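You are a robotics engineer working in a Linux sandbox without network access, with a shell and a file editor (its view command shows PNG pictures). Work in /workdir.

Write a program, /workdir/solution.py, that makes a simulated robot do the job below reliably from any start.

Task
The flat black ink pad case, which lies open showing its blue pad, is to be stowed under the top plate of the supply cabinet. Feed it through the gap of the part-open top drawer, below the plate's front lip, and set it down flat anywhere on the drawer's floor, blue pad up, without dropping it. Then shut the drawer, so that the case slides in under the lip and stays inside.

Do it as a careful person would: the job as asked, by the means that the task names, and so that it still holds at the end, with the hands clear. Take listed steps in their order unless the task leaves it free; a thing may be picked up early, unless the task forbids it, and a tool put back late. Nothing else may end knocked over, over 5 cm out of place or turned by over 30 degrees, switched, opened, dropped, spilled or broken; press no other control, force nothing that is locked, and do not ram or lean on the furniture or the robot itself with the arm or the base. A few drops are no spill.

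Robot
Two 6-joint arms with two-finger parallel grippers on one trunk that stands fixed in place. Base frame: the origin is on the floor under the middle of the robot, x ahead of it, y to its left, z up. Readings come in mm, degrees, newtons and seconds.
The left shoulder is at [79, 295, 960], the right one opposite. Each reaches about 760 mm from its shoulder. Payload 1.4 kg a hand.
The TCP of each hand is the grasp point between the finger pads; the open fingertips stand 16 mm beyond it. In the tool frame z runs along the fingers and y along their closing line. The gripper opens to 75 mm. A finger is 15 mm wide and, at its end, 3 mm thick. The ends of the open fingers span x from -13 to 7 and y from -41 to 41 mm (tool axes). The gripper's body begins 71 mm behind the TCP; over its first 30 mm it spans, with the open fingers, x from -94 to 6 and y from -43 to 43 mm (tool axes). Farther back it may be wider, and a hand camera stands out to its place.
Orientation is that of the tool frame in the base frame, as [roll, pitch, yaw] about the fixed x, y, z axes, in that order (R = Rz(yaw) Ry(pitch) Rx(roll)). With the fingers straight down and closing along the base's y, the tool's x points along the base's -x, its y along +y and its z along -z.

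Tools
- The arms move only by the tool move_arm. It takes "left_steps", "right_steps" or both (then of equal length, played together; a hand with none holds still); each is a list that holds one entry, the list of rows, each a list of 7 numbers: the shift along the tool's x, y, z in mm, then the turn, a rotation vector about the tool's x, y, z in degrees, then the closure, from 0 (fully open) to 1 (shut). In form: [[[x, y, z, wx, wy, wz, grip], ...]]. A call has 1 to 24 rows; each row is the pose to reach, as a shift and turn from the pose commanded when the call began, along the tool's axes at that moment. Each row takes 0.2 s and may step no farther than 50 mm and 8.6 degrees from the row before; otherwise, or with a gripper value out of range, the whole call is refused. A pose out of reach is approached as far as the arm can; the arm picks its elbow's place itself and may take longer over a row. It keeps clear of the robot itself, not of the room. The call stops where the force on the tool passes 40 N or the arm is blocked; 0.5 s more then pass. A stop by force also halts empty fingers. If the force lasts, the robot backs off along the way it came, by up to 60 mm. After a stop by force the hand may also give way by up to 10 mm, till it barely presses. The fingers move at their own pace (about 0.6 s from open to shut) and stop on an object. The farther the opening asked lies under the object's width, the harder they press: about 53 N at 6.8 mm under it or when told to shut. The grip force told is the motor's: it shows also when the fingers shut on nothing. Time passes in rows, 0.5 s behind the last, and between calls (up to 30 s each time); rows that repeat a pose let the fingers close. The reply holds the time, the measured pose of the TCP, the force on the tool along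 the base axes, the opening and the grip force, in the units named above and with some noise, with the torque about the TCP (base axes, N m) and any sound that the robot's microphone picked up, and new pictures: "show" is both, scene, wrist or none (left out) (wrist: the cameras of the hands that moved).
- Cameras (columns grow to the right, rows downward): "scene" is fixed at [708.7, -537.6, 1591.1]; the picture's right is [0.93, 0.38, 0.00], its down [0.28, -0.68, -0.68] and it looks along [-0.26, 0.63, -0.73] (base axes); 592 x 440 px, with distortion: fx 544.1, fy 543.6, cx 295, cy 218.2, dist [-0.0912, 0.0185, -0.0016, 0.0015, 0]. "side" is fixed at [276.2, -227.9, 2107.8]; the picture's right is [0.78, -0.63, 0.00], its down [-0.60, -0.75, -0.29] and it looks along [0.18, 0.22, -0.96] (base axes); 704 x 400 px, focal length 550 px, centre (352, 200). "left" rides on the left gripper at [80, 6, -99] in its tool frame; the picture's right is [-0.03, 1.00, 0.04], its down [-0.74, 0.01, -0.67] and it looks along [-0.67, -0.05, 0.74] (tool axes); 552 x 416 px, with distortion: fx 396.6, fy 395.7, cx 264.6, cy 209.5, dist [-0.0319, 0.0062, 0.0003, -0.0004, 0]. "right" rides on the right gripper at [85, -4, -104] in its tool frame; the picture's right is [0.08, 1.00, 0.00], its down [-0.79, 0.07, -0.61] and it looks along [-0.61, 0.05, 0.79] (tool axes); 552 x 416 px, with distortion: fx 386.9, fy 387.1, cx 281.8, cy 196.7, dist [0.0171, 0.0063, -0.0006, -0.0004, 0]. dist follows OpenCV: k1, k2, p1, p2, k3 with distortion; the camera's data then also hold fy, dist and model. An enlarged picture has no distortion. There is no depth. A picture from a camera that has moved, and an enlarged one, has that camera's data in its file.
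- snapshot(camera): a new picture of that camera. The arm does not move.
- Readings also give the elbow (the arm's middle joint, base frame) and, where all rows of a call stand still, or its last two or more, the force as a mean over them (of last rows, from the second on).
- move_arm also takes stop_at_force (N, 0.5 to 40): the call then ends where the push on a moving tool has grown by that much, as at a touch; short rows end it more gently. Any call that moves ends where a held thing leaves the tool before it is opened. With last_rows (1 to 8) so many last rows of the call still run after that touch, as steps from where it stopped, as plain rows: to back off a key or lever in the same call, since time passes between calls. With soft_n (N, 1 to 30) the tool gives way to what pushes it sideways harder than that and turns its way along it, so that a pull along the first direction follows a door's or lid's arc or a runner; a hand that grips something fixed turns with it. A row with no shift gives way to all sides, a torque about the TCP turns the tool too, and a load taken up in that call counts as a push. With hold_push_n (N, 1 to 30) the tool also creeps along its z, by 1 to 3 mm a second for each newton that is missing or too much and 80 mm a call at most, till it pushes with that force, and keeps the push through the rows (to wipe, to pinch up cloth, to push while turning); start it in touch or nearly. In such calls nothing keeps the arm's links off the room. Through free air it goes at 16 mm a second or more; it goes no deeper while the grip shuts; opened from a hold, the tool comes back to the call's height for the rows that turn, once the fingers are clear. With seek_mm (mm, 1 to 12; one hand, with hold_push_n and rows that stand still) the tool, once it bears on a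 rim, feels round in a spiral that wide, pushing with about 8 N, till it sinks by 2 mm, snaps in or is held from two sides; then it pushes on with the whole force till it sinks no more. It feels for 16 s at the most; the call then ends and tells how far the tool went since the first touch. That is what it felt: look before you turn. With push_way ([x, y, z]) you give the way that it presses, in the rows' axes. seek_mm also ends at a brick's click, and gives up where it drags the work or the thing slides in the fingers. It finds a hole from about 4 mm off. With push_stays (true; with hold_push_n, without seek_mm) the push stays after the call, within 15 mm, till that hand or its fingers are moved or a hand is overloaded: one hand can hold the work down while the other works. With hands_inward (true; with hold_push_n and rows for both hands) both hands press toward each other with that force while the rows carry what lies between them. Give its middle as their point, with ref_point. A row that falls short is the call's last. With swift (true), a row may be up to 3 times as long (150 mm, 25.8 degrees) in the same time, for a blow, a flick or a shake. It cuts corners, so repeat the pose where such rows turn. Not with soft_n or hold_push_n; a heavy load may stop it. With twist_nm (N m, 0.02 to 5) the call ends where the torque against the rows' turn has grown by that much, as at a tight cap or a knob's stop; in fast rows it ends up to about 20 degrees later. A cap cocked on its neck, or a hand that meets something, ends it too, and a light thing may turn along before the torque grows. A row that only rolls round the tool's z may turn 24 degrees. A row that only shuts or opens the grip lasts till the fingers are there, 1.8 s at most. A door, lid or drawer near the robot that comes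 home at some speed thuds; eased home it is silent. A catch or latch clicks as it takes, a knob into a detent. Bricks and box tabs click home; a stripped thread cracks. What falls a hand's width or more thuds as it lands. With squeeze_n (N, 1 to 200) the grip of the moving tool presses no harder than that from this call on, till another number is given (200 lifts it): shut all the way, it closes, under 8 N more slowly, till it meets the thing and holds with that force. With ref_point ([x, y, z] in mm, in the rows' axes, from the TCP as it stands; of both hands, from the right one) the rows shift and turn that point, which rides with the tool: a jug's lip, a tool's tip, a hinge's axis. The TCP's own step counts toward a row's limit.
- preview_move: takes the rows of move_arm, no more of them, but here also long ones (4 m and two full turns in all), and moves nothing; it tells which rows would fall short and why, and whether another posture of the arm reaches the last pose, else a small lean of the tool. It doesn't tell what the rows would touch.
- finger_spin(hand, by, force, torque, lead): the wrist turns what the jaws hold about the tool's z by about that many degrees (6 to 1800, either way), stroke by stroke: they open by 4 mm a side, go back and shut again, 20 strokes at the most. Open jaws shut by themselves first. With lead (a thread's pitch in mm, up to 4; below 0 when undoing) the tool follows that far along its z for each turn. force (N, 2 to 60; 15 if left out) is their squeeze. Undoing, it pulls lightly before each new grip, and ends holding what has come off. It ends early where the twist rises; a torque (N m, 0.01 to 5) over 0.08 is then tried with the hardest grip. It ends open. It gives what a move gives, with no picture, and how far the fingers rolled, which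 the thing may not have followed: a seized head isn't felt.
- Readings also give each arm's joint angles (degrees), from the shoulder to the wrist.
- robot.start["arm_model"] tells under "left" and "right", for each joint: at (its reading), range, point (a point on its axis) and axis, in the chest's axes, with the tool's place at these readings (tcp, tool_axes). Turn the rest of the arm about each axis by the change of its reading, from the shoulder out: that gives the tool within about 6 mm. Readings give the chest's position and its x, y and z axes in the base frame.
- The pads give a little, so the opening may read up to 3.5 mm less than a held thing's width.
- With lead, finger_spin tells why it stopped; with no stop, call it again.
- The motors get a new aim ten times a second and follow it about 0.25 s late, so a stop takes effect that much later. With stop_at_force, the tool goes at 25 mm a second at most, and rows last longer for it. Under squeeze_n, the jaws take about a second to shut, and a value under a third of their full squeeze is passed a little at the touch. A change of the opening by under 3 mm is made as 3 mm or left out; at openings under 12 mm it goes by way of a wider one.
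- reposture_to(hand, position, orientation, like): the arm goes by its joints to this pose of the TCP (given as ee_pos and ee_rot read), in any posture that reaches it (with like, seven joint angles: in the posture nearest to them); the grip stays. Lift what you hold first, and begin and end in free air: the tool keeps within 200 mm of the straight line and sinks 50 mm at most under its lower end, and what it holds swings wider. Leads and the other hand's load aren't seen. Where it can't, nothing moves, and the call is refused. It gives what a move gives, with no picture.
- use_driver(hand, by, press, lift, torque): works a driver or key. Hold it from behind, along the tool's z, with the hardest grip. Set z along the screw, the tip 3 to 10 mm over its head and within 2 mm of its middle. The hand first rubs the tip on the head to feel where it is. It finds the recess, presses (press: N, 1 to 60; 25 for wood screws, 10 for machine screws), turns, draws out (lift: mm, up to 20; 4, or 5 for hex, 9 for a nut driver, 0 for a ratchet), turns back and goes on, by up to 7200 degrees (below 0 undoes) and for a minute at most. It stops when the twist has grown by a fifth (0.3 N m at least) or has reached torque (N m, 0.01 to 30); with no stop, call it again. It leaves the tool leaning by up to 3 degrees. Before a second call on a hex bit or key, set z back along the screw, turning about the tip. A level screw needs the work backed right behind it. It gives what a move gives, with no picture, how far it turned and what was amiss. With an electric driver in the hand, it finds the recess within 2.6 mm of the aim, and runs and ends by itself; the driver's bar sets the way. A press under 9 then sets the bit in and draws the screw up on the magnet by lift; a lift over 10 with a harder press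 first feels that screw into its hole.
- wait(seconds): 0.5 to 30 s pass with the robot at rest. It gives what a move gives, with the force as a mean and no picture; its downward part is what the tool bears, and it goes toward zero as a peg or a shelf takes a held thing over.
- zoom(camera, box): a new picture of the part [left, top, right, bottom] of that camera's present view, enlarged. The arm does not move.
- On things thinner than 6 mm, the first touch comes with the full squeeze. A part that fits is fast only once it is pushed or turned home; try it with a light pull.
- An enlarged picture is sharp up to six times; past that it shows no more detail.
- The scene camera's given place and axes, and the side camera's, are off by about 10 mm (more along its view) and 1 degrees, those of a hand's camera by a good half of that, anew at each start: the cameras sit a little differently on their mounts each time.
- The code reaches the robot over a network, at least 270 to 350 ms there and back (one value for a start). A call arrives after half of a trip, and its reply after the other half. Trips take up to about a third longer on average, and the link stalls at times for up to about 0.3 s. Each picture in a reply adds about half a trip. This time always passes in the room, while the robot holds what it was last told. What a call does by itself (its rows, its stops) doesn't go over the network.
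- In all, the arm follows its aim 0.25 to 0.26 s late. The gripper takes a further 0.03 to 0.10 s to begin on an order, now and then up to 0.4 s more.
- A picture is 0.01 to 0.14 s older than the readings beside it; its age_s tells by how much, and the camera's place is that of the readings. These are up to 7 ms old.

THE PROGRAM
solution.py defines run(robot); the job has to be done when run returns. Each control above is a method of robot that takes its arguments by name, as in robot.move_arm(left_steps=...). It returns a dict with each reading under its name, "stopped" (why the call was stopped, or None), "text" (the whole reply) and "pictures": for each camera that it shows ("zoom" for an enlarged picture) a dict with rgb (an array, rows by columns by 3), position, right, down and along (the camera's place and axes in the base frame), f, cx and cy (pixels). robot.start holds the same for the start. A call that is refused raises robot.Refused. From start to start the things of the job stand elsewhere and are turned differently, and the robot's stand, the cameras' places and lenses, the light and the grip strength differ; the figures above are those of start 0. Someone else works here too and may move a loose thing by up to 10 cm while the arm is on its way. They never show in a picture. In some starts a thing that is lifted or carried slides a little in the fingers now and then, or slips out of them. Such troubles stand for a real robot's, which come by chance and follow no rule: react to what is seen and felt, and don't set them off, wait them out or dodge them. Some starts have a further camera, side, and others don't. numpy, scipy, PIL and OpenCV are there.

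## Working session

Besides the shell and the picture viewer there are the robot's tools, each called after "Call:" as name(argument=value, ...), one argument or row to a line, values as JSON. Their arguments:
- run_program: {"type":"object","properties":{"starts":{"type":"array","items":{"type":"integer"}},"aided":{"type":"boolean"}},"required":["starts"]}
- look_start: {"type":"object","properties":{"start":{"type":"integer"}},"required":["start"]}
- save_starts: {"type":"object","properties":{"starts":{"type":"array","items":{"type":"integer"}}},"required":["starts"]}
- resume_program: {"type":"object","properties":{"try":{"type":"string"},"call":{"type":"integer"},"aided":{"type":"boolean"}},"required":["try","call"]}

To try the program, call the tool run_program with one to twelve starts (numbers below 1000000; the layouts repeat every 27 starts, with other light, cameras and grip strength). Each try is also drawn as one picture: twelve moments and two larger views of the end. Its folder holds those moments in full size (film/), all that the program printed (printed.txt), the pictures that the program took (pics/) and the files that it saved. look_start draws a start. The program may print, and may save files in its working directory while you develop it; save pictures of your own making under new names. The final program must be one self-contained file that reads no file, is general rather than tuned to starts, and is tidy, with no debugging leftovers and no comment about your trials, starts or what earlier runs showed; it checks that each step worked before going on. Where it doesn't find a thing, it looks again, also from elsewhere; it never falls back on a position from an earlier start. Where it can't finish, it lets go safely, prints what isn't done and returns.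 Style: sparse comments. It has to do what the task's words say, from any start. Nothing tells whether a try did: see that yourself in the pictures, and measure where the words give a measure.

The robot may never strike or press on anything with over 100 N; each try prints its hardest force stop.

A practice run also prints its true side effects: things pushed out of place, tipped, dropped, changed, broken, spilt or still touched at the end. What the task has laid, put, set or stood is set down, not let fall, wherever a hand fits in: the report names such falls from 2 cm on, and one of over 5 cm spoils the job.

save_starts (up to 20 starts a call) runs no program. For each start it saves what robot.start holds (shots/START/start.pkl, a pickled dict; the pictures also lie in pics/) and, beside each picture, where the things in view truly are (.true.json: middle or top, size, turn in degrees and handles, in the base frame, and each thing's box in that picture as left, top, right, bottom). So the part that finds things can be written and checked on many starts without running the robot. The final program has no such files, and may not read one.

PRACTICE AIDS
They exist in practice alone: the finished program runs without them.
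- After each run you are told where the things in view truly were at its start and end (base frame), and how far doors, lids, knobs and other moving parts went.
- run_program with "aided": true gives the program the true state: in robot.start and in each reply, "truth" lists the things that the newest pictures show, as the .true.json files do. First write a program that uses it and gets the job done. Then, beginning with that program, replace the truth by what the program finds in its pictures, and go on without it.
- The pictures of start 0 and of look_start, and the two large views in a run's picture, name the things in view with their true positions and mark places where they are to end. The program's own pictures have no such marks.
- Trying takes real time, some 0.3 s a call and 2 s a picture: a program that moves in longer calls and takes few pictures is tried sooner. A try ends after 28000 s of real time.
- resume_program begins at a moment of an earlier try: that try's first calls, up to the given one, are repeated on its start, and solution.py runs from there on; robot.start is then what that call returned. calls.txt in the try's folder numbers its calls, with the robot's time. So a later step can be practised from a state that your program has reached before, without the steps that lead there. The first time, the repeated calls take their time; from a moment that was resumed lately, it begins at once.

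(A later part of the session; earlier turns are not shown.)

```bash
cd /workdir/dev && cat p5_plan.py p6_job.py
```

```text
# ---------------------------------------------------------------- planning

def combos(*values):
    return [v.ravel() for v in np.meshgrid(*values, indexing='ij')]


def pointing(heading, lean, roll=0):
    """The tool leaning from straight down toward the heading, with the camera under it unless rolled."""
    return spin(2, heading) @ spin(1, 180 - np.asarray(lean)) @ spin(2, roll)


def pinches():
    """Tool poses in the case frame that pinch a wall of the lid, one finger inside it, and their costs."""
    walls = [(x, y, 90, price) for x in (-54, 54) for y, price in ((24, 0), (48, 0.8))]
    walls += [(x, 70.5, 0, price) for x, price in ((0, 0.8), (-28, 1.3), (28, 1.3))]
    options = [(shift(x, y, 2) @ pointing(heading + flip, lean) @ shift(*-TIP), price + ((lean - 18) / 30) ** 2)
               for x, y, heading, price in walls for flip in (0, 180) for lean in (3, 12, 21, 29, 36, 41, 50, 60)]
    return [np.array(column) for column in zip(*options)]


PINCHES, PINCH_COSTS = pinches()


def best_spot(arm, held):
    """The tool pose that sets the case on the drawer's floor, with the hand in the gap, and its cost."""
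    pinch = apply(inv(held), TIP)
    across = held[1, :2] * np.sign(held[1, :2] @ -pinch[:2])
    x, y, yaw = combos(np.linspace(75 - arm.room.opening, -46, 9), np.arange(-200, 201, 25), (-14, -7, 0, 7, 14))
    cases = shift(x, y, FLOOR) @ spin(2, yaw - np.degrees(np.arctan2(across[1], across[0]))) @ shift(*-pinch[:2])
    solids = np.array([b for b in arm.room.solids() if b[1, 2] != FLOOR])
    tools = cases @ inv(held)
    cost = arm.strain(tools, 14, held, solids, 14) + (yaw / 25) ** 2 + (y / 400) ** 2
    k = cost.argmin()
    return tools[k], cost[k] + arm.strain(tools[k:k + 1], 14, solids=DRAWER[4:5] - (300, 0, 0), skip=8)[0]


def way_in(arm, held, spot):
    """Tool poses from above the gap down to the spot, tipping the case under the lip as needed, and their cost."""
    tip = apply(spot, TIP)
    heights, xs, tilts = np.linspace(36 - tip[2], 20, 16), np.arange(-114, 19, 6), np.arange(0, 36, 5)
    z, x, tilt = combos(heights, xs, tilts)
    slants = np.arange(0, 101, 20) * -np.sin(np.radians(arm.bearing(tip)))
    slant = slants[np.minimum(arm.joints(shift(0, slants, heights[0]) @ spot)[1], 14).argmax()]
    moves = shift(x, slant * ramp(z, heights[-1], heights[0]), z) @ spin(1, tilt)
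    poses = (shift(*tip) @ moves @ shift(*-tip) @ spot).reshape(len(heights), -1, 4, 4)
    cost = arm.strain(poses, 2, held, margin=14) + (tilt.reshape(len(heights), -1) / 55) ** 2
    x, tilt = combos(xs, tilts)
    jump = ((x - x[:, None]) / 40) ** 2 + ((tilt - tilt[:, None]) / 25) ** 2
    jump[(np.abs(x - x[:, None]) > 18) | (np.abs(tilt - tilt[:, None]) > 5)] = np.inf
    total, choices = np.where((x == 0) & (tilt == 0), cost[-1], np.inf), []
    for level in cost[-2::-1]:
        choices.append((jump + total).argmin(1))
        total = level + (jump + total).min(1)
    states = [total.argmin()]
    for choice in choices[::-1]:
        states.append(choice[states[-1]])
    levels = np.arange(len(heights))
    return poses[levels, states], cost[levels, states].max() if total.min() < np.inf else np.inf


def pinch_costs(arm, cases):
    """The cost of each pinch, from 30 mm above it down, for each of these poses of the case."""
    tools = cases[:, None] @ PINCHES
    tips = apply(tools, TIP)
    overhang = np.maximum(-tips[..., 0], np.abs(tips[..., 1]) - 307) * (tips[..., 2] > FLOOR / 2)
    cost = arm.strain(tools, PINCH, skip=8) + 30 * ramp(overhang, 0, 15)
    return cost + np.exp(np.minimum((2 - arm.joints(shift(z=30) @ tools)[1]) / 2, 9))


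def drag_pose(arm, case):
    """The tool pose that presses the shut fingertips on the case, if it can be inside the lid, and its cost."""
    spots = np.vstack([grid((-47, -32, 0, 32, 47), (18, 45, 63), 4), grid((-48, -30, 0, 30, 48), (-65, -40, -15), 15)])
    k, turn, lean, roll = combos(range(len(spots)), (-10, 0, 10), (15, 30, 40, 48, 54, 58), (-100, -75, 0, 75, 100))
    points = apply(case, spots)[k]
    R = pointing(arm.bearing(case[:3, 3]) + turn, lean, roll)
    tips = apply(R, arm.kin.hand_balls(0)[:4, :3])
    poses = pose(p=points - np.c_[tips[..., :2].mean(1), tips[..., 2].min(1)]) @ R
    cost = arm.strain(poses, 0, skip=8) + arm.strain(shift(z=30) @ poses, 0, skip=8)
    cost += 8 * (spots[k, 1] < 0) + 1.5 * (np.abs(spots[k, :2]) > (40, 55)).sum(1) + (lean / 50) ** 2 + (roll / 150) ** 2
    cost[(points[:, 0] < 12) | (np.abs(points[:, 1]) > 295)] = np.inf
    return poses[cost.argmin()], cost.min()


def drag_costs(arm, start, cases):
    """The cost of drawing the case, with the tool as at `start`, from the first of these poses to each."""
    ways = cases[:, :3, 3] - cases[0, :3, 3]
    remote = norm(cases[:, :2, 3] - apply(arm.origin(), arm.kin.base)[:2], axis=1)
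    cost = arm.strain(pose(p=ways) @ start, 0, skip=8) / 4 + norm(ways, axis=1) / 300 + 4 * ramp(remote, 500, 740)
    cost += 20 * ramp(-elbow_room(arm.room, pose(p=-ways / 2) @ cases), -25, 0)
    on_plate = apply(start, TIP)[0] + ways[:, 0] > 15 + np.minimum(0.25 * np.abs(ways[:, 1]), 45)
    unturned = np.abs(wrap(yaw_of(cases) - yaw_of(cases[0]))) < 1
    return np.where(on_plate & unturned & (norm(ways, axis=1) > 25), cost, np.inf)


def elbow_room(room, cases):
    return clearance(apply(cases, CASE_BALLS[:, :3]), CASE_BALLS[:, 3], [*SURROUNDINGS, *room.clutter[0]])


@dataclass
class Move:
    """Carry or drag the case to a handier pose on the plate or, with no goal, carry it into the drawer."""
    arm: Arm
    hold: np.ndarray        # the tool's pose in the case's frame
    goal: np.ndarray = None
    drag: bool = False


def next_move(arms, room, drag_price):
    """The first move of the easiest way into the drawer; None if there is no way."""
    x, y, yaw = combos((62, 90, 120), np.arange(-220, 241, 46), np.arange(0, 360, 20) + yaw_of(room.case))
    cases = shift(x, y) @ spin(2, yaw)
    cases = np.concatenate([[room.case], cases[(elbow_room(room, cases) > 25) & (level_of(room.case) == 0)]])
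    detour = (2.5 + norm(cases[:, :2, 3] - room.case[:2, 3], axis=1) / 400 + (cases[:, 0, 3] < 80) * 0.2
              + np.abs(wrap(yaw_of(cases) - yaw_of(room.case))) / 200)
    grasps = list(itertools.product(arms, PINCHES))
    takes = np.hstack([pinch_costs(arm, cases) + 0.25 * PINCH_COSTS + 0.6 * (not arm.ready) for arm in arms])

    # For each pose: the cost of getting the case there, and the first move on that way.
    reached, first = np.r_[0, np.full(len(cases) - 1, np.inf)], {}
    for arm in arms if level_of(room.case) == 0 else ():
        start, cost = drag_pose(arm, room.case)
        cost = cost + drag_price + drag_costs(arm, start, cases)
        first |= {c: Move(arm, inv(room.case) @ start, cases[c], True) for c in np.flatnonzero(cost < reached)}
        reached = np.minimum(reached, cost)
    for _ in range(2):
        holding = takes + reached[:, None]
        cost = holding.min(0) + takes + detour[:, None]
        k = cost.argmin(1)
        first |= {c: first.get(holding[:, k[c]].argmin()) or Move(*grasps[k[c]], cases[c])
                  for c in np.flatnonzero(cost.min(1) < reached)}
        reached = np.minimum(reached, cost.min(1))

    holding = takes + reached[:, None] + 0.75 * np.tile(PINCH_COSTS, len(arms))
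    best, move = 80, None
    for k in np.argsort(holding.min(0)):
        (arm, pinch), cost = grasps[k], holding[:, k].min()
        if cost >= best:
            break
        spot, tightness = best_spot(arm, inv(pinch))
        if cost + tightness < best:
            tightness += way_in(arm, inv(pinch), spot)[1]
        if cost + tightness < best:
            best, move = cost + tightness, first.get(holding[:, k].argmin()) or Move(arm, pinch)
    log('plan', round(best, 1), *(() if move is None else (move.arm.hand, 'drag' * move.drag, apply(move.hold, TIP), round(180 - tilt_of(move.hold)), None if move.goal is None else (move.goal[:2, 3], round(yaw_of(move.goal))))))
    return move


def rest_pose(arm, outward=15):
    """A pose with the arm folded up near its shoulder, high enough to clear the cabinet."""
    turn, reach = combos(np.arange(-45, 46, 15), (230, 270))
    poses = (arm.origin() @ shift(*arm.kin.base) @ spin(2, turn * np.sign(arm.kin.base[1]))
             @ shift(reach, 0, 95) @ pointing(0, 35))
    return poses[np.argmin(arm.strain(poses, OPEN, margin=50) + np.abs(turn - outward) / 30 - reach / 400)]


def park(arm, outward=15):
    arm.travel(rest_pose(arm, outward), arm.asked, 40, 45)


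def view_from(arm, target, distance, heading=None):
    """Takes the open hand to where its camera sees the target beside the fingers; tells whether it got there."""
    bearing = arm.bearing(np.array(target))
    turn, lean, scale = combos(np.arange(-75, 76, 15), np.arange(0, 75, 8), (0.85, 1, 1.2, 1.45, 1.8))
    aim = arm.kin.camera[:3, 3] + (distance * scale)[:, None] * unit(np.array([-0.52, 0, 1]))
    poses = shift(*target) @ pointing(bearing + turn, lean) @ pose(p=-aim)
    cost = arm.strain(poses, OPEN, margin=35 if arm.ready else 60)
    cost += (wrap(turn + (0 if heading is None else bearing - heading)) / 35) ** 2
    cost += ((lean - 12) / 20) ** 2 + (2 * (scale - 1)) ** 2
    try:
        arm.travel(poses[cost.argmin()], OPEN, 22 if arm.ready else 45, 40)
    except Trouble as trouble:
        log('no view', trouble)
        return False
    return True


def push_pose(arm):
    """The tool pose with the shut fingertips on the shut drawer's face, and the cost of pushing it there."""
    y, z, heading, lean, roll = combos((-240, -190, -140, -70, 0, 70, 140, 190, 240), (-62, -100, -135),
                                       np.arange(-60, 61, 15), np.arange(35, 91, 11), np.arange(-90, 91, 30))
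    tips = apply(pointing(heading, lean, roll), arm.kin.hand_balls(0)[:4, :3])
    lead = tips[np.arange(len(tips)), tips[..., 0].argmax(1)]
    poses = shift(FRONT, y, z) @ pose(p=-lead) @ pointing(heading, lean, roll)
    cost = (y / 300) ** 2 + 2 * (1 - poses[:, 0, 2]) + (roll / 150) ** 2
    cost[arm.joints(shift(25) @ poses)[1] < 0] = np.inf
    for opening in np.linspace(0, arm.room.opening + 30, 4):
        cost += arm.strain(shift(-opening) @ poses, 0, solids=arm.room.solids(opening), margin=15, skip=8) / 2
    return poses[cost.argmin()], cost.min()


# ---------------------------------------------------------------- the job

class Job:
    def __init__(self, robot):
        self.robot = robot
        self.room = Room(shift(3000), 0)
        self.arms = [Arm(robot, hand, self.room) for hand in ('left', 'right')]
        self.arm = None
        self.sightings = {}

    # ------------------------------------------------------------ getting the lie of things

    def fixed_view(self, name):
        view = View(self.robot.snapshot(camera=name)['pictures'][name])
        for arm in self.arms:
            centres, radii = arm.kin.balls(arm.q, arm.width)
            view.hide_balls(centres, radii + 16)
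        return view

    def survey(self):
        """Finds the cabinet with the fixed cameras, moving the arms out of their way if need be."""
        for outward in (None, 15, 45, -15):
            if outward is not None:
                for arm in self.arms:
                    park(arm, outward)
            for name in ('scene', 'side'):
                if name in self.robot.start['pictures']:
                    others = [(s.T, s.opening) for s in self.sightings.values()]
                    sighting = find_cabinet(self.fixed_view(name), self.robot.start['chest position'][2] - 60, others)
                    log(name, sighting.sure, round(sighting.merit), round(sighting.opening, 1))
                    if sighting.sure:
                        self.sightings[name] = sighting
            if self.sightings:
                best = max(self.sightings.values(), key=lambda s: s.merit)
                self.room.T, self.room.opening = flat(*best.T[:3, 3], yaw_of(best.T)), best.opening
                break
        else:
            raise Hopeless('the cabinet was not found')
        for arm, other in itertools.permutations(self.arms):
            centres, radii = other.kin.balls(other.joints(rest_pose(other))[0], OPEN)
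            arm.body = np.array([*TRUNK, bounds(np.vstack([centres, other.kin.base]), radii.max() + 10)])

    def glance(self):
        """Looks for the case, and for what stands about, with the fixed cameras."""
        room, best, spread = self.room, 0, (5, 5, 1, 0.3, 0.3, 4)
        for name, sighting in self.sightings.items():
            view = self.fixed_view(name)
            frame = inv(view.T) @ sighting.T
            case, quality = find_case(view, frame, spread, spread)
            if quality > best:
                room.case, best = laid(inv(frame) @ case), quality
            for level in (0, FLOOR):
                if not room.clutter[level] and room.case is not None:
                    room.clutter[level] = find_clutter(view, sighting.T, room.opening, level, room.case)

    def engage(self, arm):
        """Makes this the working arm, and lets it learn its errors from a look into the drawer."""
        room = self.room
        if arm is not self.arm:
            park(self.arms[arm is self.arms[0]])
            self.arm = arm
        if arm.ready:
            return
        side = np.clip(arm.bearing(np.zeros(3)) * 2, -60, 60)
        for target, heading in (((-30, 0, -70), side), ((0, 0, -30), side / 2), ((60, 0, 0), side)):
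            if view_from(arm, target, 370, heading):
                view, fitted, _ = arm.look(False, 5)
                if fitted:
                    room.clutter[FLOOR] += find_clutter(view, np.eye(4), room.opening, FLOOR, room.case)
                if arm.ready and arm.calibration:
                    break
        if not arm.ready:
            raise Trouble('the hand camera does not make out the cabinet')

    def locate(self):
        """Finds the case with the hand camera: where it is thought to be, or else anywhere on plate or floor."""
        room = self.room
        if room.case is None:
            self.glance()
        places = [] if room.case is None else [room.case[:3, 3]]
        places += [(x, y, z) for x, z in ((90, 0), (-50, FLOOR), (250, 0)) for y in (200, 60, -80, -220)]
        self.engage(self.arm or min(self.arms, key=lambda arm: norm(apply(arm.origin(), arm.kin.base) - places[0])))
        askew, hints = None, 0
        while places:
            place = places.pop(0)
            if not view_from(self.arm, place, 250 if room.case is not None and not place[2] else 320):
                continue
            view, _, case = self.arm.look()
            if case is not None:
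                log('seen', case[:3, 3], yaw_of(case), 'tilt', tilt_of(case))
                if lies_flat(case) or askew is not None:
                    room.case = laid(case) if lies_flat(case) else case
                    return
                askew = case
                places.insert(0, case[:3, 3] + (0, 0, 20))
            elif hints < 3:
                for level in (FLOOR, 0):
                    blue = CaseColours(view).pad_spots(inv(view.T), level)
                    if len(blue) > 3:
                        places.insert(0, (*np.median(blue, 0)[:2], level))
                        hints += 1
        room.case = None
        raise Trouble('the case was not found')

    # ------------------------------------------------------------ handling the case

    def come_down(self, aim, width):
        """Lowers the hand to a pose that is given in the case's frame, looking again just above it."""
        arm, room = self.arm, self.room
        arm.travel(shift(z=30) @ room.case @ aim, width)
        for _ in range(3):
            before, case = room.case @ aim, arm.look()[2]
            room.case = laid(case) if case is not None and lies_flat(case) else case
            if case is None or norm((room.case @ aim - before)[:3, 3]) > 25:
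                raise Trouble('the case is no longer where it was')
            if norm((room.case @ aim - arm.tool())[:2, 3]) < 6:
                break
            arm.settle(shift(z=30) @ room.case @ aim, 3)
        arm.settle(shift(z=10) @ room.case @ aim)
        arm.press()
        log('touch', apply(inv(room.case) @ arm.tool(), TIP) - apply(aim, TIP), arm.force)

    def drag(self, move):
        """Draws the case over the plate with the fingertips."""
        arm, room = self.arm, self.room
        self.come_down(move.hold, 0)
        end, room.case = shift(*(move.goal - room.case)[:2, 3]) @ arm.tool(), move.goal
        for _ in range(2):
            arm.follow([shift(*(end - arm.tool())[:2, 3]) @ arm.tool()], 10,
                       hold_push_n=4, push_way=(-arm.tool()[2, :3]).tolist())
        log('dragged', (arm.tool() - end)[:3, 3], arm.force)
        arm.rise(50)

    def pick(self, pinch):
        arm = self.arm
        self.come_down(pinch, PINCH)
        arm.grip(0)
        log('grip', arm.width)
        if not 0.8 < arm.width < 5:
            arm.grip(PINCH)
            arm.rise(35)
            raise Trouble('the fingers missed the rim of the lid')
        arm.held, self.room.case = inv(pinch), None
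        arm.rise(18)
        arm.trail = [arm.q]
        arm.look()

    def release(self):
        """Lowers the case until it bears, and lets go."""
        arm = self.arm
        arm.press()
        case = arm.tool() @ arm.held
        log('down', case[:3, 3], tilt_of(case), arm.force)
        arm.held, self.room.case = None, laid(case)
        arm.grip(14)
        arm.rise()

    def set_down(self, case):
        arm = self.arm
        arm.settle(shift(z=8) @ case @ inv(arm.held), 2.5)
        if not lies_flat(shift(z=-8) @ arm.tool() @ arm.held):
            raise Trouble('the case does not come down flat')
        self.release()

    def lay(self, case):
        self.arm.travel(shift(z=18) @ case @ inv(self.arm.held), 0, 12, 20)
        self.arm.look()
        self.set_down(case)

    def feed(self):
        """Takes the case through the gap and sets it on the drawer's floor."""
        arm = self.arm
        above = best_spot(arm, arm.held)[0]
        above[2, 3] += 45 - FLOOR
        if arm.strain(above[None], 2, arm.held)[0] < 3:
            arm.travel(above, 0, 15, 20)
            arm.look()
        spot, cost = best_spot(arm, arm.held)
        way, narrowness = way_in(arm, arm.held, spot)
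        log('spot', apply(spot, TIP), round(cost, 2), round(narrowness, 2), tilt_of(way @ arm.held).max())
        if cost + narrowness > 30:
            raise Trouble('the case, held like this, does not fit through the gap')
        arm.travel(way[0], 0, 15, 20)
        cases, spot = way @ arm.held, spot @ arm.held
        arm.look()
        for part in np.split(cases, (4, 8)):
            arm.settle(part[0] @ inv(arm.held), 2.5)
            arm.follow(part[1:] @ inv(arm.held), 10)
            arm.look()
        self.set_down(spot)

    def carry(self, move):
        """Picks the case up and sets it down as planned or, failing that, where it came from."""
        arm, source = self.arm, self.room.case
        self.pick(move.hold)
        try:
            if level_of(source) == FLOOR:
                self.lay(best_spot(arm, arm.held)[0] @ arm.held)
            elif move.goal is None:
                self.feed()
            else:
                self.lay(move.goal)
        finally:
            if arm.held is not None:
                arm.retrace()
                self.release()

    def stow(self):
        """Looks and moves in turn, until the case is seen to lie flat on the drawer's floor."""
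        room, drag_price = self.room, 2
        for _ in range(16):
            try:
                self.locate()
                if level_of(room.case) == FLOOR and lies_flat(room.case):
                    return
                move = next_move(self.arms, room, drag_price)
                if move is None:
                    raise Hopeless('the arms cannot reach the case and a free place for it')
                if move.arm is not self.arm:
                    self.engage(move.arm)
                elif move.drag:
                    self.drag(move)
                    drag_price += 3
                else:
                    self.carry(move)
            except Trouble as trouble:
                log('TROUBLE', trouble)
                if self.arm is None or self.arm.held is not None:
                    raise
                print(f'Trying again: {trouble}.')
        raise Hopeless('too many attempts failed')

    # ------------------------------------------------------------ the drawer

    def push(self, force):
        """Pushes the drawer home with the shut fingertips on its face."""
        room = self.room
        costs = [push_pose(arm)[1] + 1.5 * (arm is not self.arm) for arm in self.arms]
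        if min(costs) == np.inf:
            raise Hopeless('the drawer is out of reach')
        self.engage(self.arms[np.argmin(costs)])
        arm, home = self.arm, push_pose(self.arm)[0]
        log('push', arm.hand, np.round(costs, 1), apply(home, TIP), home[:3, 2], arm.joints(home)[0])
        arm.travel(shift(-room.opening - 30) @ home)
        room.case, room.clutter[FLOOR] = None, []
        try:
            for stop in np.arange(25, room.opening, 60)[::-1]:
                arm.follow(between(arm.tool(), shift(-stop) @ home), 8)
            arm.press((1, 0, 0), force, 8)
        finally:
            log('pushed', (arm.tool() - home)[:3, 3], arm.force)
            room.opening = np.clip(home[0, 3] - arm.tool()[0, 3], 0, room.opening)
            arm.follow([shift(-100) @ arm.tool()], 20)

    def is_shut(self):
        """Measures the drawer's opening with the hand camera."""
        for target in (None, (0, 0, -60), (0, 150, -60), (0, -150, -60)):
            if (target is None or view_from(self.arm, target, 300)) and self.arm.look(False, 8)[1]:
                break
        log('opening', self.room.opening)
        return self.room.opening < 8

    def shut(self):
        for force in (10, 18, 28, 28):
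            try:
                self.push(force)
                if self.is_shut():
                    return
            except Trouble as trouble:
                print('Trying again:', trouble)
        raise Hopeless('the drawer does not go home')

    def finish(self):
        """Lets go of the case, if it is still held, and takes the hand away."""
        if self.arm is not None:
            if self.arm.held is not None:
                self.release()
            park(self.arm)


def run(robot):
    job, undone = Job(robot), 'The case is not stowed and the drawer is not shut'
    try:
        job.survey()
        job.stow()
        undone = 'The case is in the drawer, but the drawer is not shut'
        job.shut()
    except (Trouble, Hopeless, robot.Refused) as trouble:
        print(f'{undone}: {trouble}.')
    try:
        job.finish()
    except (Trouble, robot.Refused) as trouble:
        print(f'The hand is not parked: {trouble}.')
```

```bash
cd /workdir/dev && cat p0_head.py p3_kin.py p4_arm.py
```

```text
"""Stow the open ink pad case in the part-open top drawer, then shut the drawer.

Lengths are in mm and angles in degrees; poses are 4 x 4 matrices.
Cabinet frame: origin on the middle of the top plate's upper front edge, x into the cabinet, z up.
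Case frame: origin under the middle of the hinge, x along it, y toward the lid, z up.
"""
import itertools
from dataclasses import dataclass

import cv2
import numpy as np
from scipy import ndimage
from scipy.sparse.csgraph import dijkstra
from scipy.spatial.transform import Rotation


class Trouble(Exception):
    """A step did not work."""


class Hopeless(Exception):
    """Trying again would not help."""


# ---------------------------------------------------------------- geometry

def rot(axes, angles):
    return Rotation.from_euler(axes, angles, degrees=True).as_matrix()


def turn_of(R):
    return Rotation.from_matrix(R).as_rotvec(degrees=True)


def turned(w):
    return Rotation.from_rotvec(w, degrees=True).as_matrix()


def pose(R=np.eye(3), p=(0, 0, 0)):
    R, p = np.asarray(R, float), np.asarray(p, float)
    T = np.zeros(np.broadcast_shapes(R.shape[:-2], p.shape[:-1]) + (4, 4))
    T[..., :3, :3], T[..., :3, 3], T[..., 3, 3] = R, p, 1
    return T


def shift(x=0, y=0, z=0):
    return pose(p=np.stack(np.broadcast_arrays(x, y, z), -1))


def flat(x, y, z, yaw):
    return pose(rot('z', yaw), (x, y, z))


def yaw_of(T):
    return np.degrees(np.arctan2(T[..., 1, 0] - T[..., 0, 1], T[..., 0, 0] + T[..., 1, 1]))


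def tilt_of(T):
    return np.degrees(np.arccos(np.clip(T[..., 2, 2], -1, 1)))


def wrap(angle):
    return (angle + 180) % 360 - 180


def apply(T, points):
    return np.asarray(points, float) @ np.swapaxes(T[..., :3, :3], -1, -2) + (
        T[..., :3, 3] if np.ndim(points) == 1 else T[..., None, :3, 3])


def unit(v):
    return v / np.maximum(np.linalg.norm(v, axis=-1, keepdims=True), 1e-9)


def ramp(value, low, high):
    return np.clip((value - low) / (high - low), 0, 1)


def box(x0, x1, y0, y1, z0, z1):
    return [[x0, y0, z0], [x1, y1, z1]]


def bounds(points, margin=0):
    return [points.min(0) - margin, points.max(0) + margin]


inv = np.linalg.inv
norm = np.linalg.norm


# ---------------------------------------------------------------- the arm's kinematics

UPPER, FORE, BEND, WRIST, SHOULDER = 264.0, 252.25, 13.77, 74.0, 20.0
TCP = np.array([44.0, 0.0, 166.3])        # from where the last two axes meet
TIP = np.array([2.8, 0.0, 16.0])          # the fingertips' corner on the camera's side


def spin(axis, angle):
    c, s = np.cos(np.radians(angle)), np.sin(np.radians(angle))
    R = np.zeros(np.shape(angle) + (3, 3))
    i, j = (axis + 1) % 3, (axis + 2) % 3
    R[..., axis, axis], R[..., i, i], R[..., j, j], R[..., j, i], R[..., i, j] = 1, c, c, s, -s
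    return pose(R)


def reading(reply, hand):
    return pose(rot('xyz', reply[hand + '_ee_rot']), reply[hand + '_ee_pos'])


def string(a, b, n, radius):
    return np.c_[np.linspace(a, b, n), np.full(n, radius)]


class Kinematics:
    """Joint angles here turn the same way on both arms, and the fifth is zero when straight."""

    def __init__(self, start, hand):
        model = start['arm_model'][hand]
        self.base = np.array(start['chest position']) + (*model['point'][0][:2], model['point'][1][2])
        low, high = np.array(model['range'], float)[[0, 1, 3, 4, 5, 6]].T
        if model['axis'][0][2] < 0:
            low[0], high[0] = -high[0], -low[0]
        self.low, self.high = low - (0, 0, 0, 0, 90, 0), high - (0, 0, 0, 0, 90, 0)
        self.camera = inv(reading(start, hand)) @ View(start['pictures'][hand]).T

    def frames(self, q):
        """The frames of the six joints and of the tool."""
        q = np.moveaxis(np.asarray(q, float), -1, 0)
        steps = (pose(p=self.base) @ spin(2, q[0]), shift(SHOULDER) @ spin(1, q[1]),
                 shift(z=UPPER) @ spin(1, q[2] - BEND), shift(z=FORE) @ spin(1, q[3] + BEND),
                 shift(z=WRIST) @ spin(0, q[4]), spin(2, q[5]), pose(p=TCP))
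        return list(itertools.accumulate(steps, np.matmul))

    def tool(self, q):
        return self.frames(q)[-1]

    def joints(self, T, offsets=np.zeros(6)):
        """Joint readings for tool poses, and the least room they leave to a limit (negative: out of reach)."""
        R = T[..., :3, :3]
        w = T[..., :3, 3] - R @ TCP - self.base
        q0 = np.degrees(np.arctan2(w[..., 1], w[..., 0]))
        R = spin(2, -q0)[..., :3, :3] @ R
        pitch = np.degrees(np.arctan2(R[..., 0, 2], R[..., 2, 2])) % 360
        q4 = np.degrees(np.arcsin(np.clip(-R[..., 1, 2], -1, 1)))
        q5 = np.degrees(np.arctan2(R[..., 1, 0], R[..., 1, 1]))
        out = np.hypot(w[..., 0], w[..., 1]) - SHOULDER - WRIST * np.sin(np.radians(pitch))
        up = w[..., 2] - WRIST * np.cos(np.radians(pitch))
        span = np.hypot(out, up)
        elbow = np.arccos(np.clip((span ** 2 - UPPER ** 2 - FORE ** 2) / (2 * UPPER * FORE), -1, 1))
        q1 = np.degrees(np.arctan2(out, up) - np.arctan2(FORE * np.sin(elbow), UPPER + FORE * np.cos(elbow)))
        q2 = np.degrees(elbow) + BEND
        q = np.stack([q0, q1, q2, pitch - q1 - q2, q4, q5], -1) - offsets
        room = np.minimum(q - self.low, self.high - q).min(-1)
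        return q, np.minimum(room, (UPPER + FORE - 3 - span) * 0.6)

    def hand_balls(self, width):
        """Balls (x, y, z, radius) in the tool frame that stand for the hand; the first four are the fingertips."""
        side = [(3, 2, 16), (-9, 2, 16), (3.5, 7.5, -11), (-32, 7.5, -11), (4, 16, -31), (-54, 16, -31),
                (4, 23.5, -49), (-45, 23.5, -49), (-72, 20, -40), (-90, 23.5, -49)]
        fingers = [(x, (y + width / 2) * m, z, 0.5) for x, y, z in side for m in (1, -1)]
        wide = max(43, width / 2 + 24)
        body = [(x, y * m, z, 0.5) for x in (6, -44, -94) for y, z in ((wide, -64), (43, -82), (43, -101))
                for m in (1, -1)]
        lens = apply(self.camera, (0, 0, -12))
        return np.vstack([fingers, body, string((-44, 0, -112), (-44, 0, -190), 4, 34), [(-80, 0, -110, 16)],
                          string((5, 0, -112), lens, 6, 9)[:-1], [(*lens, 23)]])

    def balls(self, q, width):
        """Centres and radii of the balls for hand and arm."""
        F = self.frames(q)
        groups = ((F[6], self.hand_balls(width)),
                  (F[3], np.array([(-45, 0, 74, 36), (-72, 0, 74, 36), (-20, 0, 35, 38), (0, 0, 0, 42)])),
                  (F[2], string((0, 0, 0), (0, 0, 210), 6, 42)), (F[1], string((0, 0, 110), (0, 0, 215), 3, 44)))
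        return (np.concatenate([apply(T, g[:, :3]) for T, g in groups], -2),
                np.concatenate([g[:, 3] for _, g in groups]))




# ---------------------------------------------------------------- the room and the arms in it

SURROUNDINGS = np.array([box(590, 900, -2000, 2000, -900, 1500), box(170, 600, -2000, -500, -900, 1500),
                         box(-34, 590, -300, 300, -900, -230)])       # wall, shelves, lower handles
TRUNK = np.array([box(-200, 160, -500, 500, 750, 890), box(-90, 70, -80, 80, 0, 1600)])       # base frame
CASE_BALLS = np.vstack([string((x, y0, z), (x, y1, z), 5, r) for x in (-50, -25, 0, 25, 50)
                        for y0, y1, z, r in ((-66, -7, 8, 8), (7, 68, 4, 5))])
CASE_OUTLINE = corners(box(-55, 55, -72, 72, 0, 16))
OPEN, PINCH = 75.0, 26.0


def clearance(centres, radii, boxes):
    least = np.full(centres.shape[:-1], np.inf, np.float32)
    centres = np.moveaxis(centres, -1, 0).astype(np.float32)
    for low, high in np.float32(boxes):
        gaps = [np.maximum(np.maximum(a - c, c - b), 0) for a, b, c in zip(low, high, centres)]
        least = np.minimum(least, sum(g * g for g in gaps))
    return (np.sqrt(least) - radii).min(-1)


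def between(A, B, step=12):
    """Poses on the straight way from A (left out) to B."""
    way, turn = B[:3, 3] - A[:3, 3], turn_of(B[:3, :3] @ A[:3, :3].T)
    t = np.linspace(0, 1, 2 + int(max(norm(way), 3 * norm(turn)) / step))[1:, None]
    return pose(turned(t * turn) @ A[:3, :3], A[:3, 3] + t * way)


def laid(case):
    return flat(case[0, 3], case[1, 3], level_of(case), yaw_of(case))


def lies_flat(case):
    return tilt_of(case) < 6 and abs(case[2, 3] - level_of(case)) < 11


def error_of(T):
    return np.r_[T[:3, 3], turn_of(T[:3, :3])]


class Room:
    """What is known of the cabinet. T is its pose in the base frame; all else is in its own frame."""

    def __init__(self, T, opening):
        self.T, self.opening = T, opening
        self.case = None
        self.clutter = {0: [], FLOOR: []}

    def solids(self, opening=None):
        drawer = DRAWER - (self.opening if opening is None else opening, 0, 0)
        return np.array([*CARCASS, *drawer, *SURROUNDINGS, *self.clutter[0], *self.clutter[FLOOR]])


class Arm:
    """An arm in the cabinet's frame.

    The readings are off by joint offsets, and the cabinet's pose by the fixed camera's error; a Kalman
    filter learns both from the hand camera's pictures.
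    """

    PRIOR = spreads(1.5, 2, 2.5, 3, 1.8, 2.2, 14, 14, 14, 0.7, 0.7, 1.2)

    def __init__(self, robot, hand, room):
        self.robot, self.hand, self.room = robot, hand, room
        self.kin = Kinematics(robot.start, hand)
        self.errors = np.zeros(12)
        self.cover = self.PRIOR
        self.q = self.kin.joints(reading(robot.start, hand))[0]
        self.body = TRUNK           # what it keeps clear of in the base frame
        self.calibration = 0        # how well the hand camera's place is known
        self.ready = False          # whether the hand camera has seen the cabinet
        self.held = None            # the case's pose in the tool frame
        self.trail = []             # the way that the hand has come
        self.note(robot.start)
        self.asked = OPEN

    def note(self, reply):
        q = self.kin.joints(reading(reply, self.hand))[0]
        travel = np.abs(q - self.q)
        self.cover = self.cover + spreads(0.25 * ramp(travel, 0, 4) + 0.008 * travel, [0.3] * 3, [0] * 3)
        self.q, self.width = q, reply[self.hand + '_width']
        self.force = self.room.T[:3, :3].T @ reply[self.hand + '_ft_force']

    def origin(self, errors=None):
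        """The base frame."""
        return small((self.errors if errors is None else errors)[6:]) @ inv(self.room.T)

    def tool(self, errors=None):
        errors = self.errors if errors is None else errors
        return self.origin(errors) @ self.kin.tool(self.q + errors[:6])

    def pose_at(self, q):
        return self.origin() @ self.kin.tool(q + self.errors[:6])

    def joints(self, T):
        return self.kin.joints(inv(self.origin()) @ T, self.errors[:6])

    def bearing(self, point):
        return np.degrees(np.arctan2(*(point - apply(self.origin(), self.kin.base))[1::-1]))

    def strain(self, T, width, held=None, solids=None, margin=12, skip=0):
        """A cost of tool poses that grows near joint limits and solids; `skip` leaves out fingertip balls."""
        q, room = self.joints(T)
        cost, fits = np.full(room.shape, np.inf), room > 0
        if fits.any():
            solids = self.room.solids() if solids is None else solids
            centres, radii = self.kin.balls(q[fits] + self.errors[:6], width)
            clear = np.minimum(clearance(apply(self.origin(), centres[:, skip:]), radii[skip:], solids),
                               clearance(centres, radii, self.body))
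            if held is not None:
                clear = np.minimum(clear, clearance(apply(T[fits] @ held, CASE_BALLS[:, :3]), CASE_BALLS[:, 3], solids))
            cost[fits] = np.where(clear > 2, np.exp(3 - 3 * clear / margin) + np.exp((5 - room[fits]) / 3), np.inf)
        return cost

    # ------------------------------------------------------------ moving

    def send(self, rows, **options):
        rows = [[*map(float, row), 1 - self.asked / OPEN] for row in rows]
        reply = self.robot.move_arm(**{self.hand + '_steps': [rows]}, **options)
        self.note(reply)
        if self.held is not None and self.width < 0.8:
            self.held = None
            raise Trouble('the case slipped out of the fingers')
        return reply

    def follow(self, path, pace=30, **options):
        """Moves through tool poses, by at most `pace` mm in a row."""
        aims = np.array([self.kin.tool(self.q), *self.kin.tool(self.joints(np.array(path))[0])])
        aims = np.concatenate([aims[:1], *(between(A, B, 1) for A, B in zip(aims, aims[1:]))])
        steps = inv(aims[:-1]) @ aims[1:]
        due = np.cumsum(np.maximum(norm(steps[:, :3, 3], axis=1) / pace,
                                   norm(turn_of(steps[:, :3, :3]), axis=1) / min(7, pace / 3)))
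        count = max(1, int(np.ceil(due[-1])))
        aims = aims[1:][np.searchsorted(due, np.arange(1, count + 1) / count * due[-1] - 1e-9)]
        last = self.kin.tool(self.q)
        for part in np.array_split(aims, -(-count // 24)):
            self.trail.append(self.q)
            stopped = self.send([error_of(T) for T in inv(last) @ part], **options)['stopped']
            done = norm((part - self.kin.tool(self.q))[:, :3, 3], axis=1).argmin()
            self.trail.extend(self.kin.joints(part[:done])[0])
            last = part[-1]
            if stopped:
                raise Trouble(f'the arm was stopped ({stopped})')

    def retrace(self):
        """Goes back along the trail."""
        self.follow(self.pose_at(np.array(self.trail[::-1])), 12)

    def settle(self, T, within=1.5, pace=10):
        """Goes straight to T and takes up what the joints' friction leaves."""
        for _ in range(4):
            miss = error_of(inv(self.tool()) @ T)
            if norm(miss[:3]) < within and norm(miss[3:]) < within * 0.6:
                return
            self.follow(between(self.tool(), T), pace)

    def route(self, stations, solids, margin):
        """The best way from the first set of joint angles to the second, by way of any of the others, or None."""
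        def leg(a, b):
            length = max(norm(places[a] - places[b]), 3 * np.abs(stations[a] - stations[b]).max())
            return np.linspace(stations[a], stations[b], 2 + int(length / 12))

        places, pairs = self.pose_at(stations)[:, :3, 3], np.triu_indices(len(stations), 1)
        legs = [leg(a, b) for a, b in zip(*pairs)]
        poses = self.pose_at(np.vstack(legs))
        cost = self.strain(poses, self.width, self.held, solids, margin) + 0.4
        leaving = norm((poses[:, :3, 3] - places[0]) * (1, 1, places[0, 2] < 0), axis=1) < 15
        cost[leaving] = np.minimum(cost[leaving], 30)
        graph = np.zeros((len(stations),) * 2)
        graph[pairs] = np.add.reduceat(cost, np.cumsum([0, *map(len, legs[:-1])]))
        costs, onward = dijkstra(graph, directed=False, indices=1, return_predecessors=True)
        if costs[0] == np.inf:
            return None
        way = [0]
        while way[-1] != 1:
            way.append(onward[way[-1]])
        return self.pose_at(np.vstack([leg(a, b)[1:] for a, b in zip(way, way[1:])]))

    def travel(self, goal, width=0, margin=22, pace=30):
        """Goes to a pose, over or round the things; the fingers narrow before that and widen after it."""
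        self.grip(min(width, self.asked))
        solids = self.room.solids()
        if self.held is None and self.room.case is not None:
            solids = np.array([*solids, bounds(apply(self.room.case, CASE_OUTLINE))])
        ends = [self.tool(), goal]
        lifted = [shift(z=z - T[2, 3]) @ T for T in ends for z in (0, 35, 65, 100, 150) if z > T[2, 3] + 8]
        stations, room = self.joints(np.array(ends + lifted))
        if room[1] < 0:
            raise Trouble('the goal is out of reach')
        stations[2:] = np.clip(stations[2:], self.kin.low + 10, self.kin.high - 10)
        path = self.route(stations, solids, margin)
        if path is None:
            more = np.linspace(*stations[:2], 600) + np.random.default_rng(0).normal(0, 22, (600, 6))
            more = more[self.strain(self.pose_at(more), self.width, self.held, solids, margin) < 1]
            path = self.route(np.vstack([stations, more[::1 + len(more) // 30]]), solids, margin)
        if path is None:
            raise Trouble('there is no free way for the arm')
        self.follow(path, pace)
        if norm((self.tool() - goal)[:3, 3]) > 45:
            raise Trouble('the arm did not get to its goal')
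        self.grip(width)

    def grip(self, width):
        if width != self.asked:
            self.asked = width
            self.send(np.zeros((3, 6)))

    def press(self, way=(0, 0, -1), force=3, rows=4):
        """Creeps that way until the hand or its load bears on something."""
        for _ in range(10):
            before = self.tool()
            self.send(np.zeros((rows, 6)), hold_push_n=force, push_way=(way @ before[:3, :3]).tolist())
            if way @ (self.tool() - before)[:3, 3] < 1.5:
                return

    def rise(self, height=25):
        self.follow([shift(z=height) @ self.tool()], 8)

    # ------------------------------------------------------------ looking

    def picture(self):
        reply = self.send(np.zeros((1, 6)), show='wrist')
        view = View(reply['pictures'][self.hand])
        if self.calibration < 0.8 and self.width > OPEN - 5:
            camera, quality = calibrate_camera(view, reading(reply, self.hand), self.width)
            if quality > max(self.calibration, 0.55):
                self.kin.camera, self.calibration = camera, quality
        view.T, view.spacing = self.tool() @ self.kin.camera, 6
        view.hide([apply(self.tool(), part) for part in hand_parts(self.width)], 2 if self.calibration else 12)
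        return view

    def sensitivity(self, frame):
        """How the errors move a frame as the camera sees it."""
        def seen(errors):
            return inv(self.tool(errors)) @ frame
        return np.array([error_of(inv(seen(self.errors)) @ seen(self.errors + 0.01 * e)) / 0.01 for e in np.eye(12)]).T

    def spot_case(self, view):
        """The lying case's pose in the camera's frame. On the plate, it also tells the plate's plane."""
        J = self.sensitivity(shift(*self.tool()[:2, 3]))
        doubt = np.sqrt(np.diag(J @ self.cover @ J.T))
        spread = (6, 6, doubt[2] + 2, *[doubt[3:5].max() + 0.7] * 2, 4)
        T = find_case(view, inv(view.T), spread, (8, 8, 8, 3, 3, 3), self.room.case)[0]
        if T is not None and level_of(view.T @ T) == 0:
            expected = laid(view.T @ T)
            J = self.sensitivity(expected)[2:5]
            noise = spreads(1.5, 1, 1) * max(1, norm(T[:3, 3]) / 150) ** 3
            gain = self.cover @ J.T @ inv(J @ self.cover @ J.T + noise)
            self.errors = self.errors + gain @ error_of(inv(expected) @ view.T @ T)[2:5]
            self.cover = self.cover - gain @ J @ self.cover
            view.T = self.tool() @ self.kin.camera
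        return T

    def spot_held(self, view):
        """Measures how the case sits in the fingers; it may have slid since the last look."""
        pinch = shift(*apply(inv(self.held), TIP))
        T = inv(self.kin.camera) @ self.held @ pinch
        for cover, reach in ((spreads(4, 4, 2, 4, 4, 2), 30), (spreads(7, 7, 3, 10, 10, 3), 70)):
            fit = search_edges(view, [case_edges], lambda x: [T @ small(x) @ inv(pinch)], cover, reach, near=True)
            self.log('held', fit.matched, fit.seen, fit.x)
            if fit.share(0, 80) > 0.55:
                self.held = self.held @ pinch @ small(fit.x) @ inv(pinch)
                break
        return inv(self.kin.camera) @ self.held

    def spot_cabinet(self, view, travel):
        """Learns the errors, and the drawer's opening, from the cabinet's edges."""
        frame, opening, J = inv(view.T), self.room.opening, self.sensitivity(np.eye(4))
        shapes, options = [carcass_edges(opening, 3), drawer_edges(opening, 3)], []

        def place(x):
            return [frame @ small(x), frame @ small(x) @ shift(-opening - x[6])]

        for doubt, price in ((self.cover, 0), (self.cover + 0.5 * self.PRIOR, 15)):
            cover = spreads([0.5] * 3, [0.1] * 3, travel)
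            cover[:6, :6] += J @ doubt @ J.T
            fit = search_edges(view, shapes, place, cover, 70, seeds=3)
            options.append((fit.merit - price, fit, doubt, cover))
        _, fit, doubt, cover = max(options, key=lambda option: option[0])
        self.log('cabinet', fit.matched, fit.seen, fit.x, round(fit.surprise, 1), 'RESET' * (doubt is not self.cover))
        if fit.share([0, 1], 50) < 0.56 + 0.015 * fit.surprise:
            return False
        gain = doubt @ J.T @ inv(cover[:6, :6])
        self.errors = self.errors + gain @ fit.x[:6]
        self.cover = doubt - gain @ (cover - fit.cover)[:6, :6] @ gain.T
        self.room.opening += fit.x[6]
        view.T = self.tool() @ self.kin.camera
        return True

    def look(self, for_case=True, travel=3):
        """Takes a picture and learns from it. Returns it, whether the cabinet fitted, and the case if seen."""
        view, case = self.picture(), None
        if for_case:
            case = self.spot_case(view) if self.held is None else self.spot_held(view)
        if case is not None:
            view.hide([apply(view.T @ case, CASE_OUTLINE)], 3)
        fitted = self.spot_cabinet(view, travel)
        self.ready |= fitted
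        return view, fitted, None if case is None else view.T @ case

    def log(self, *a):
        pass
```

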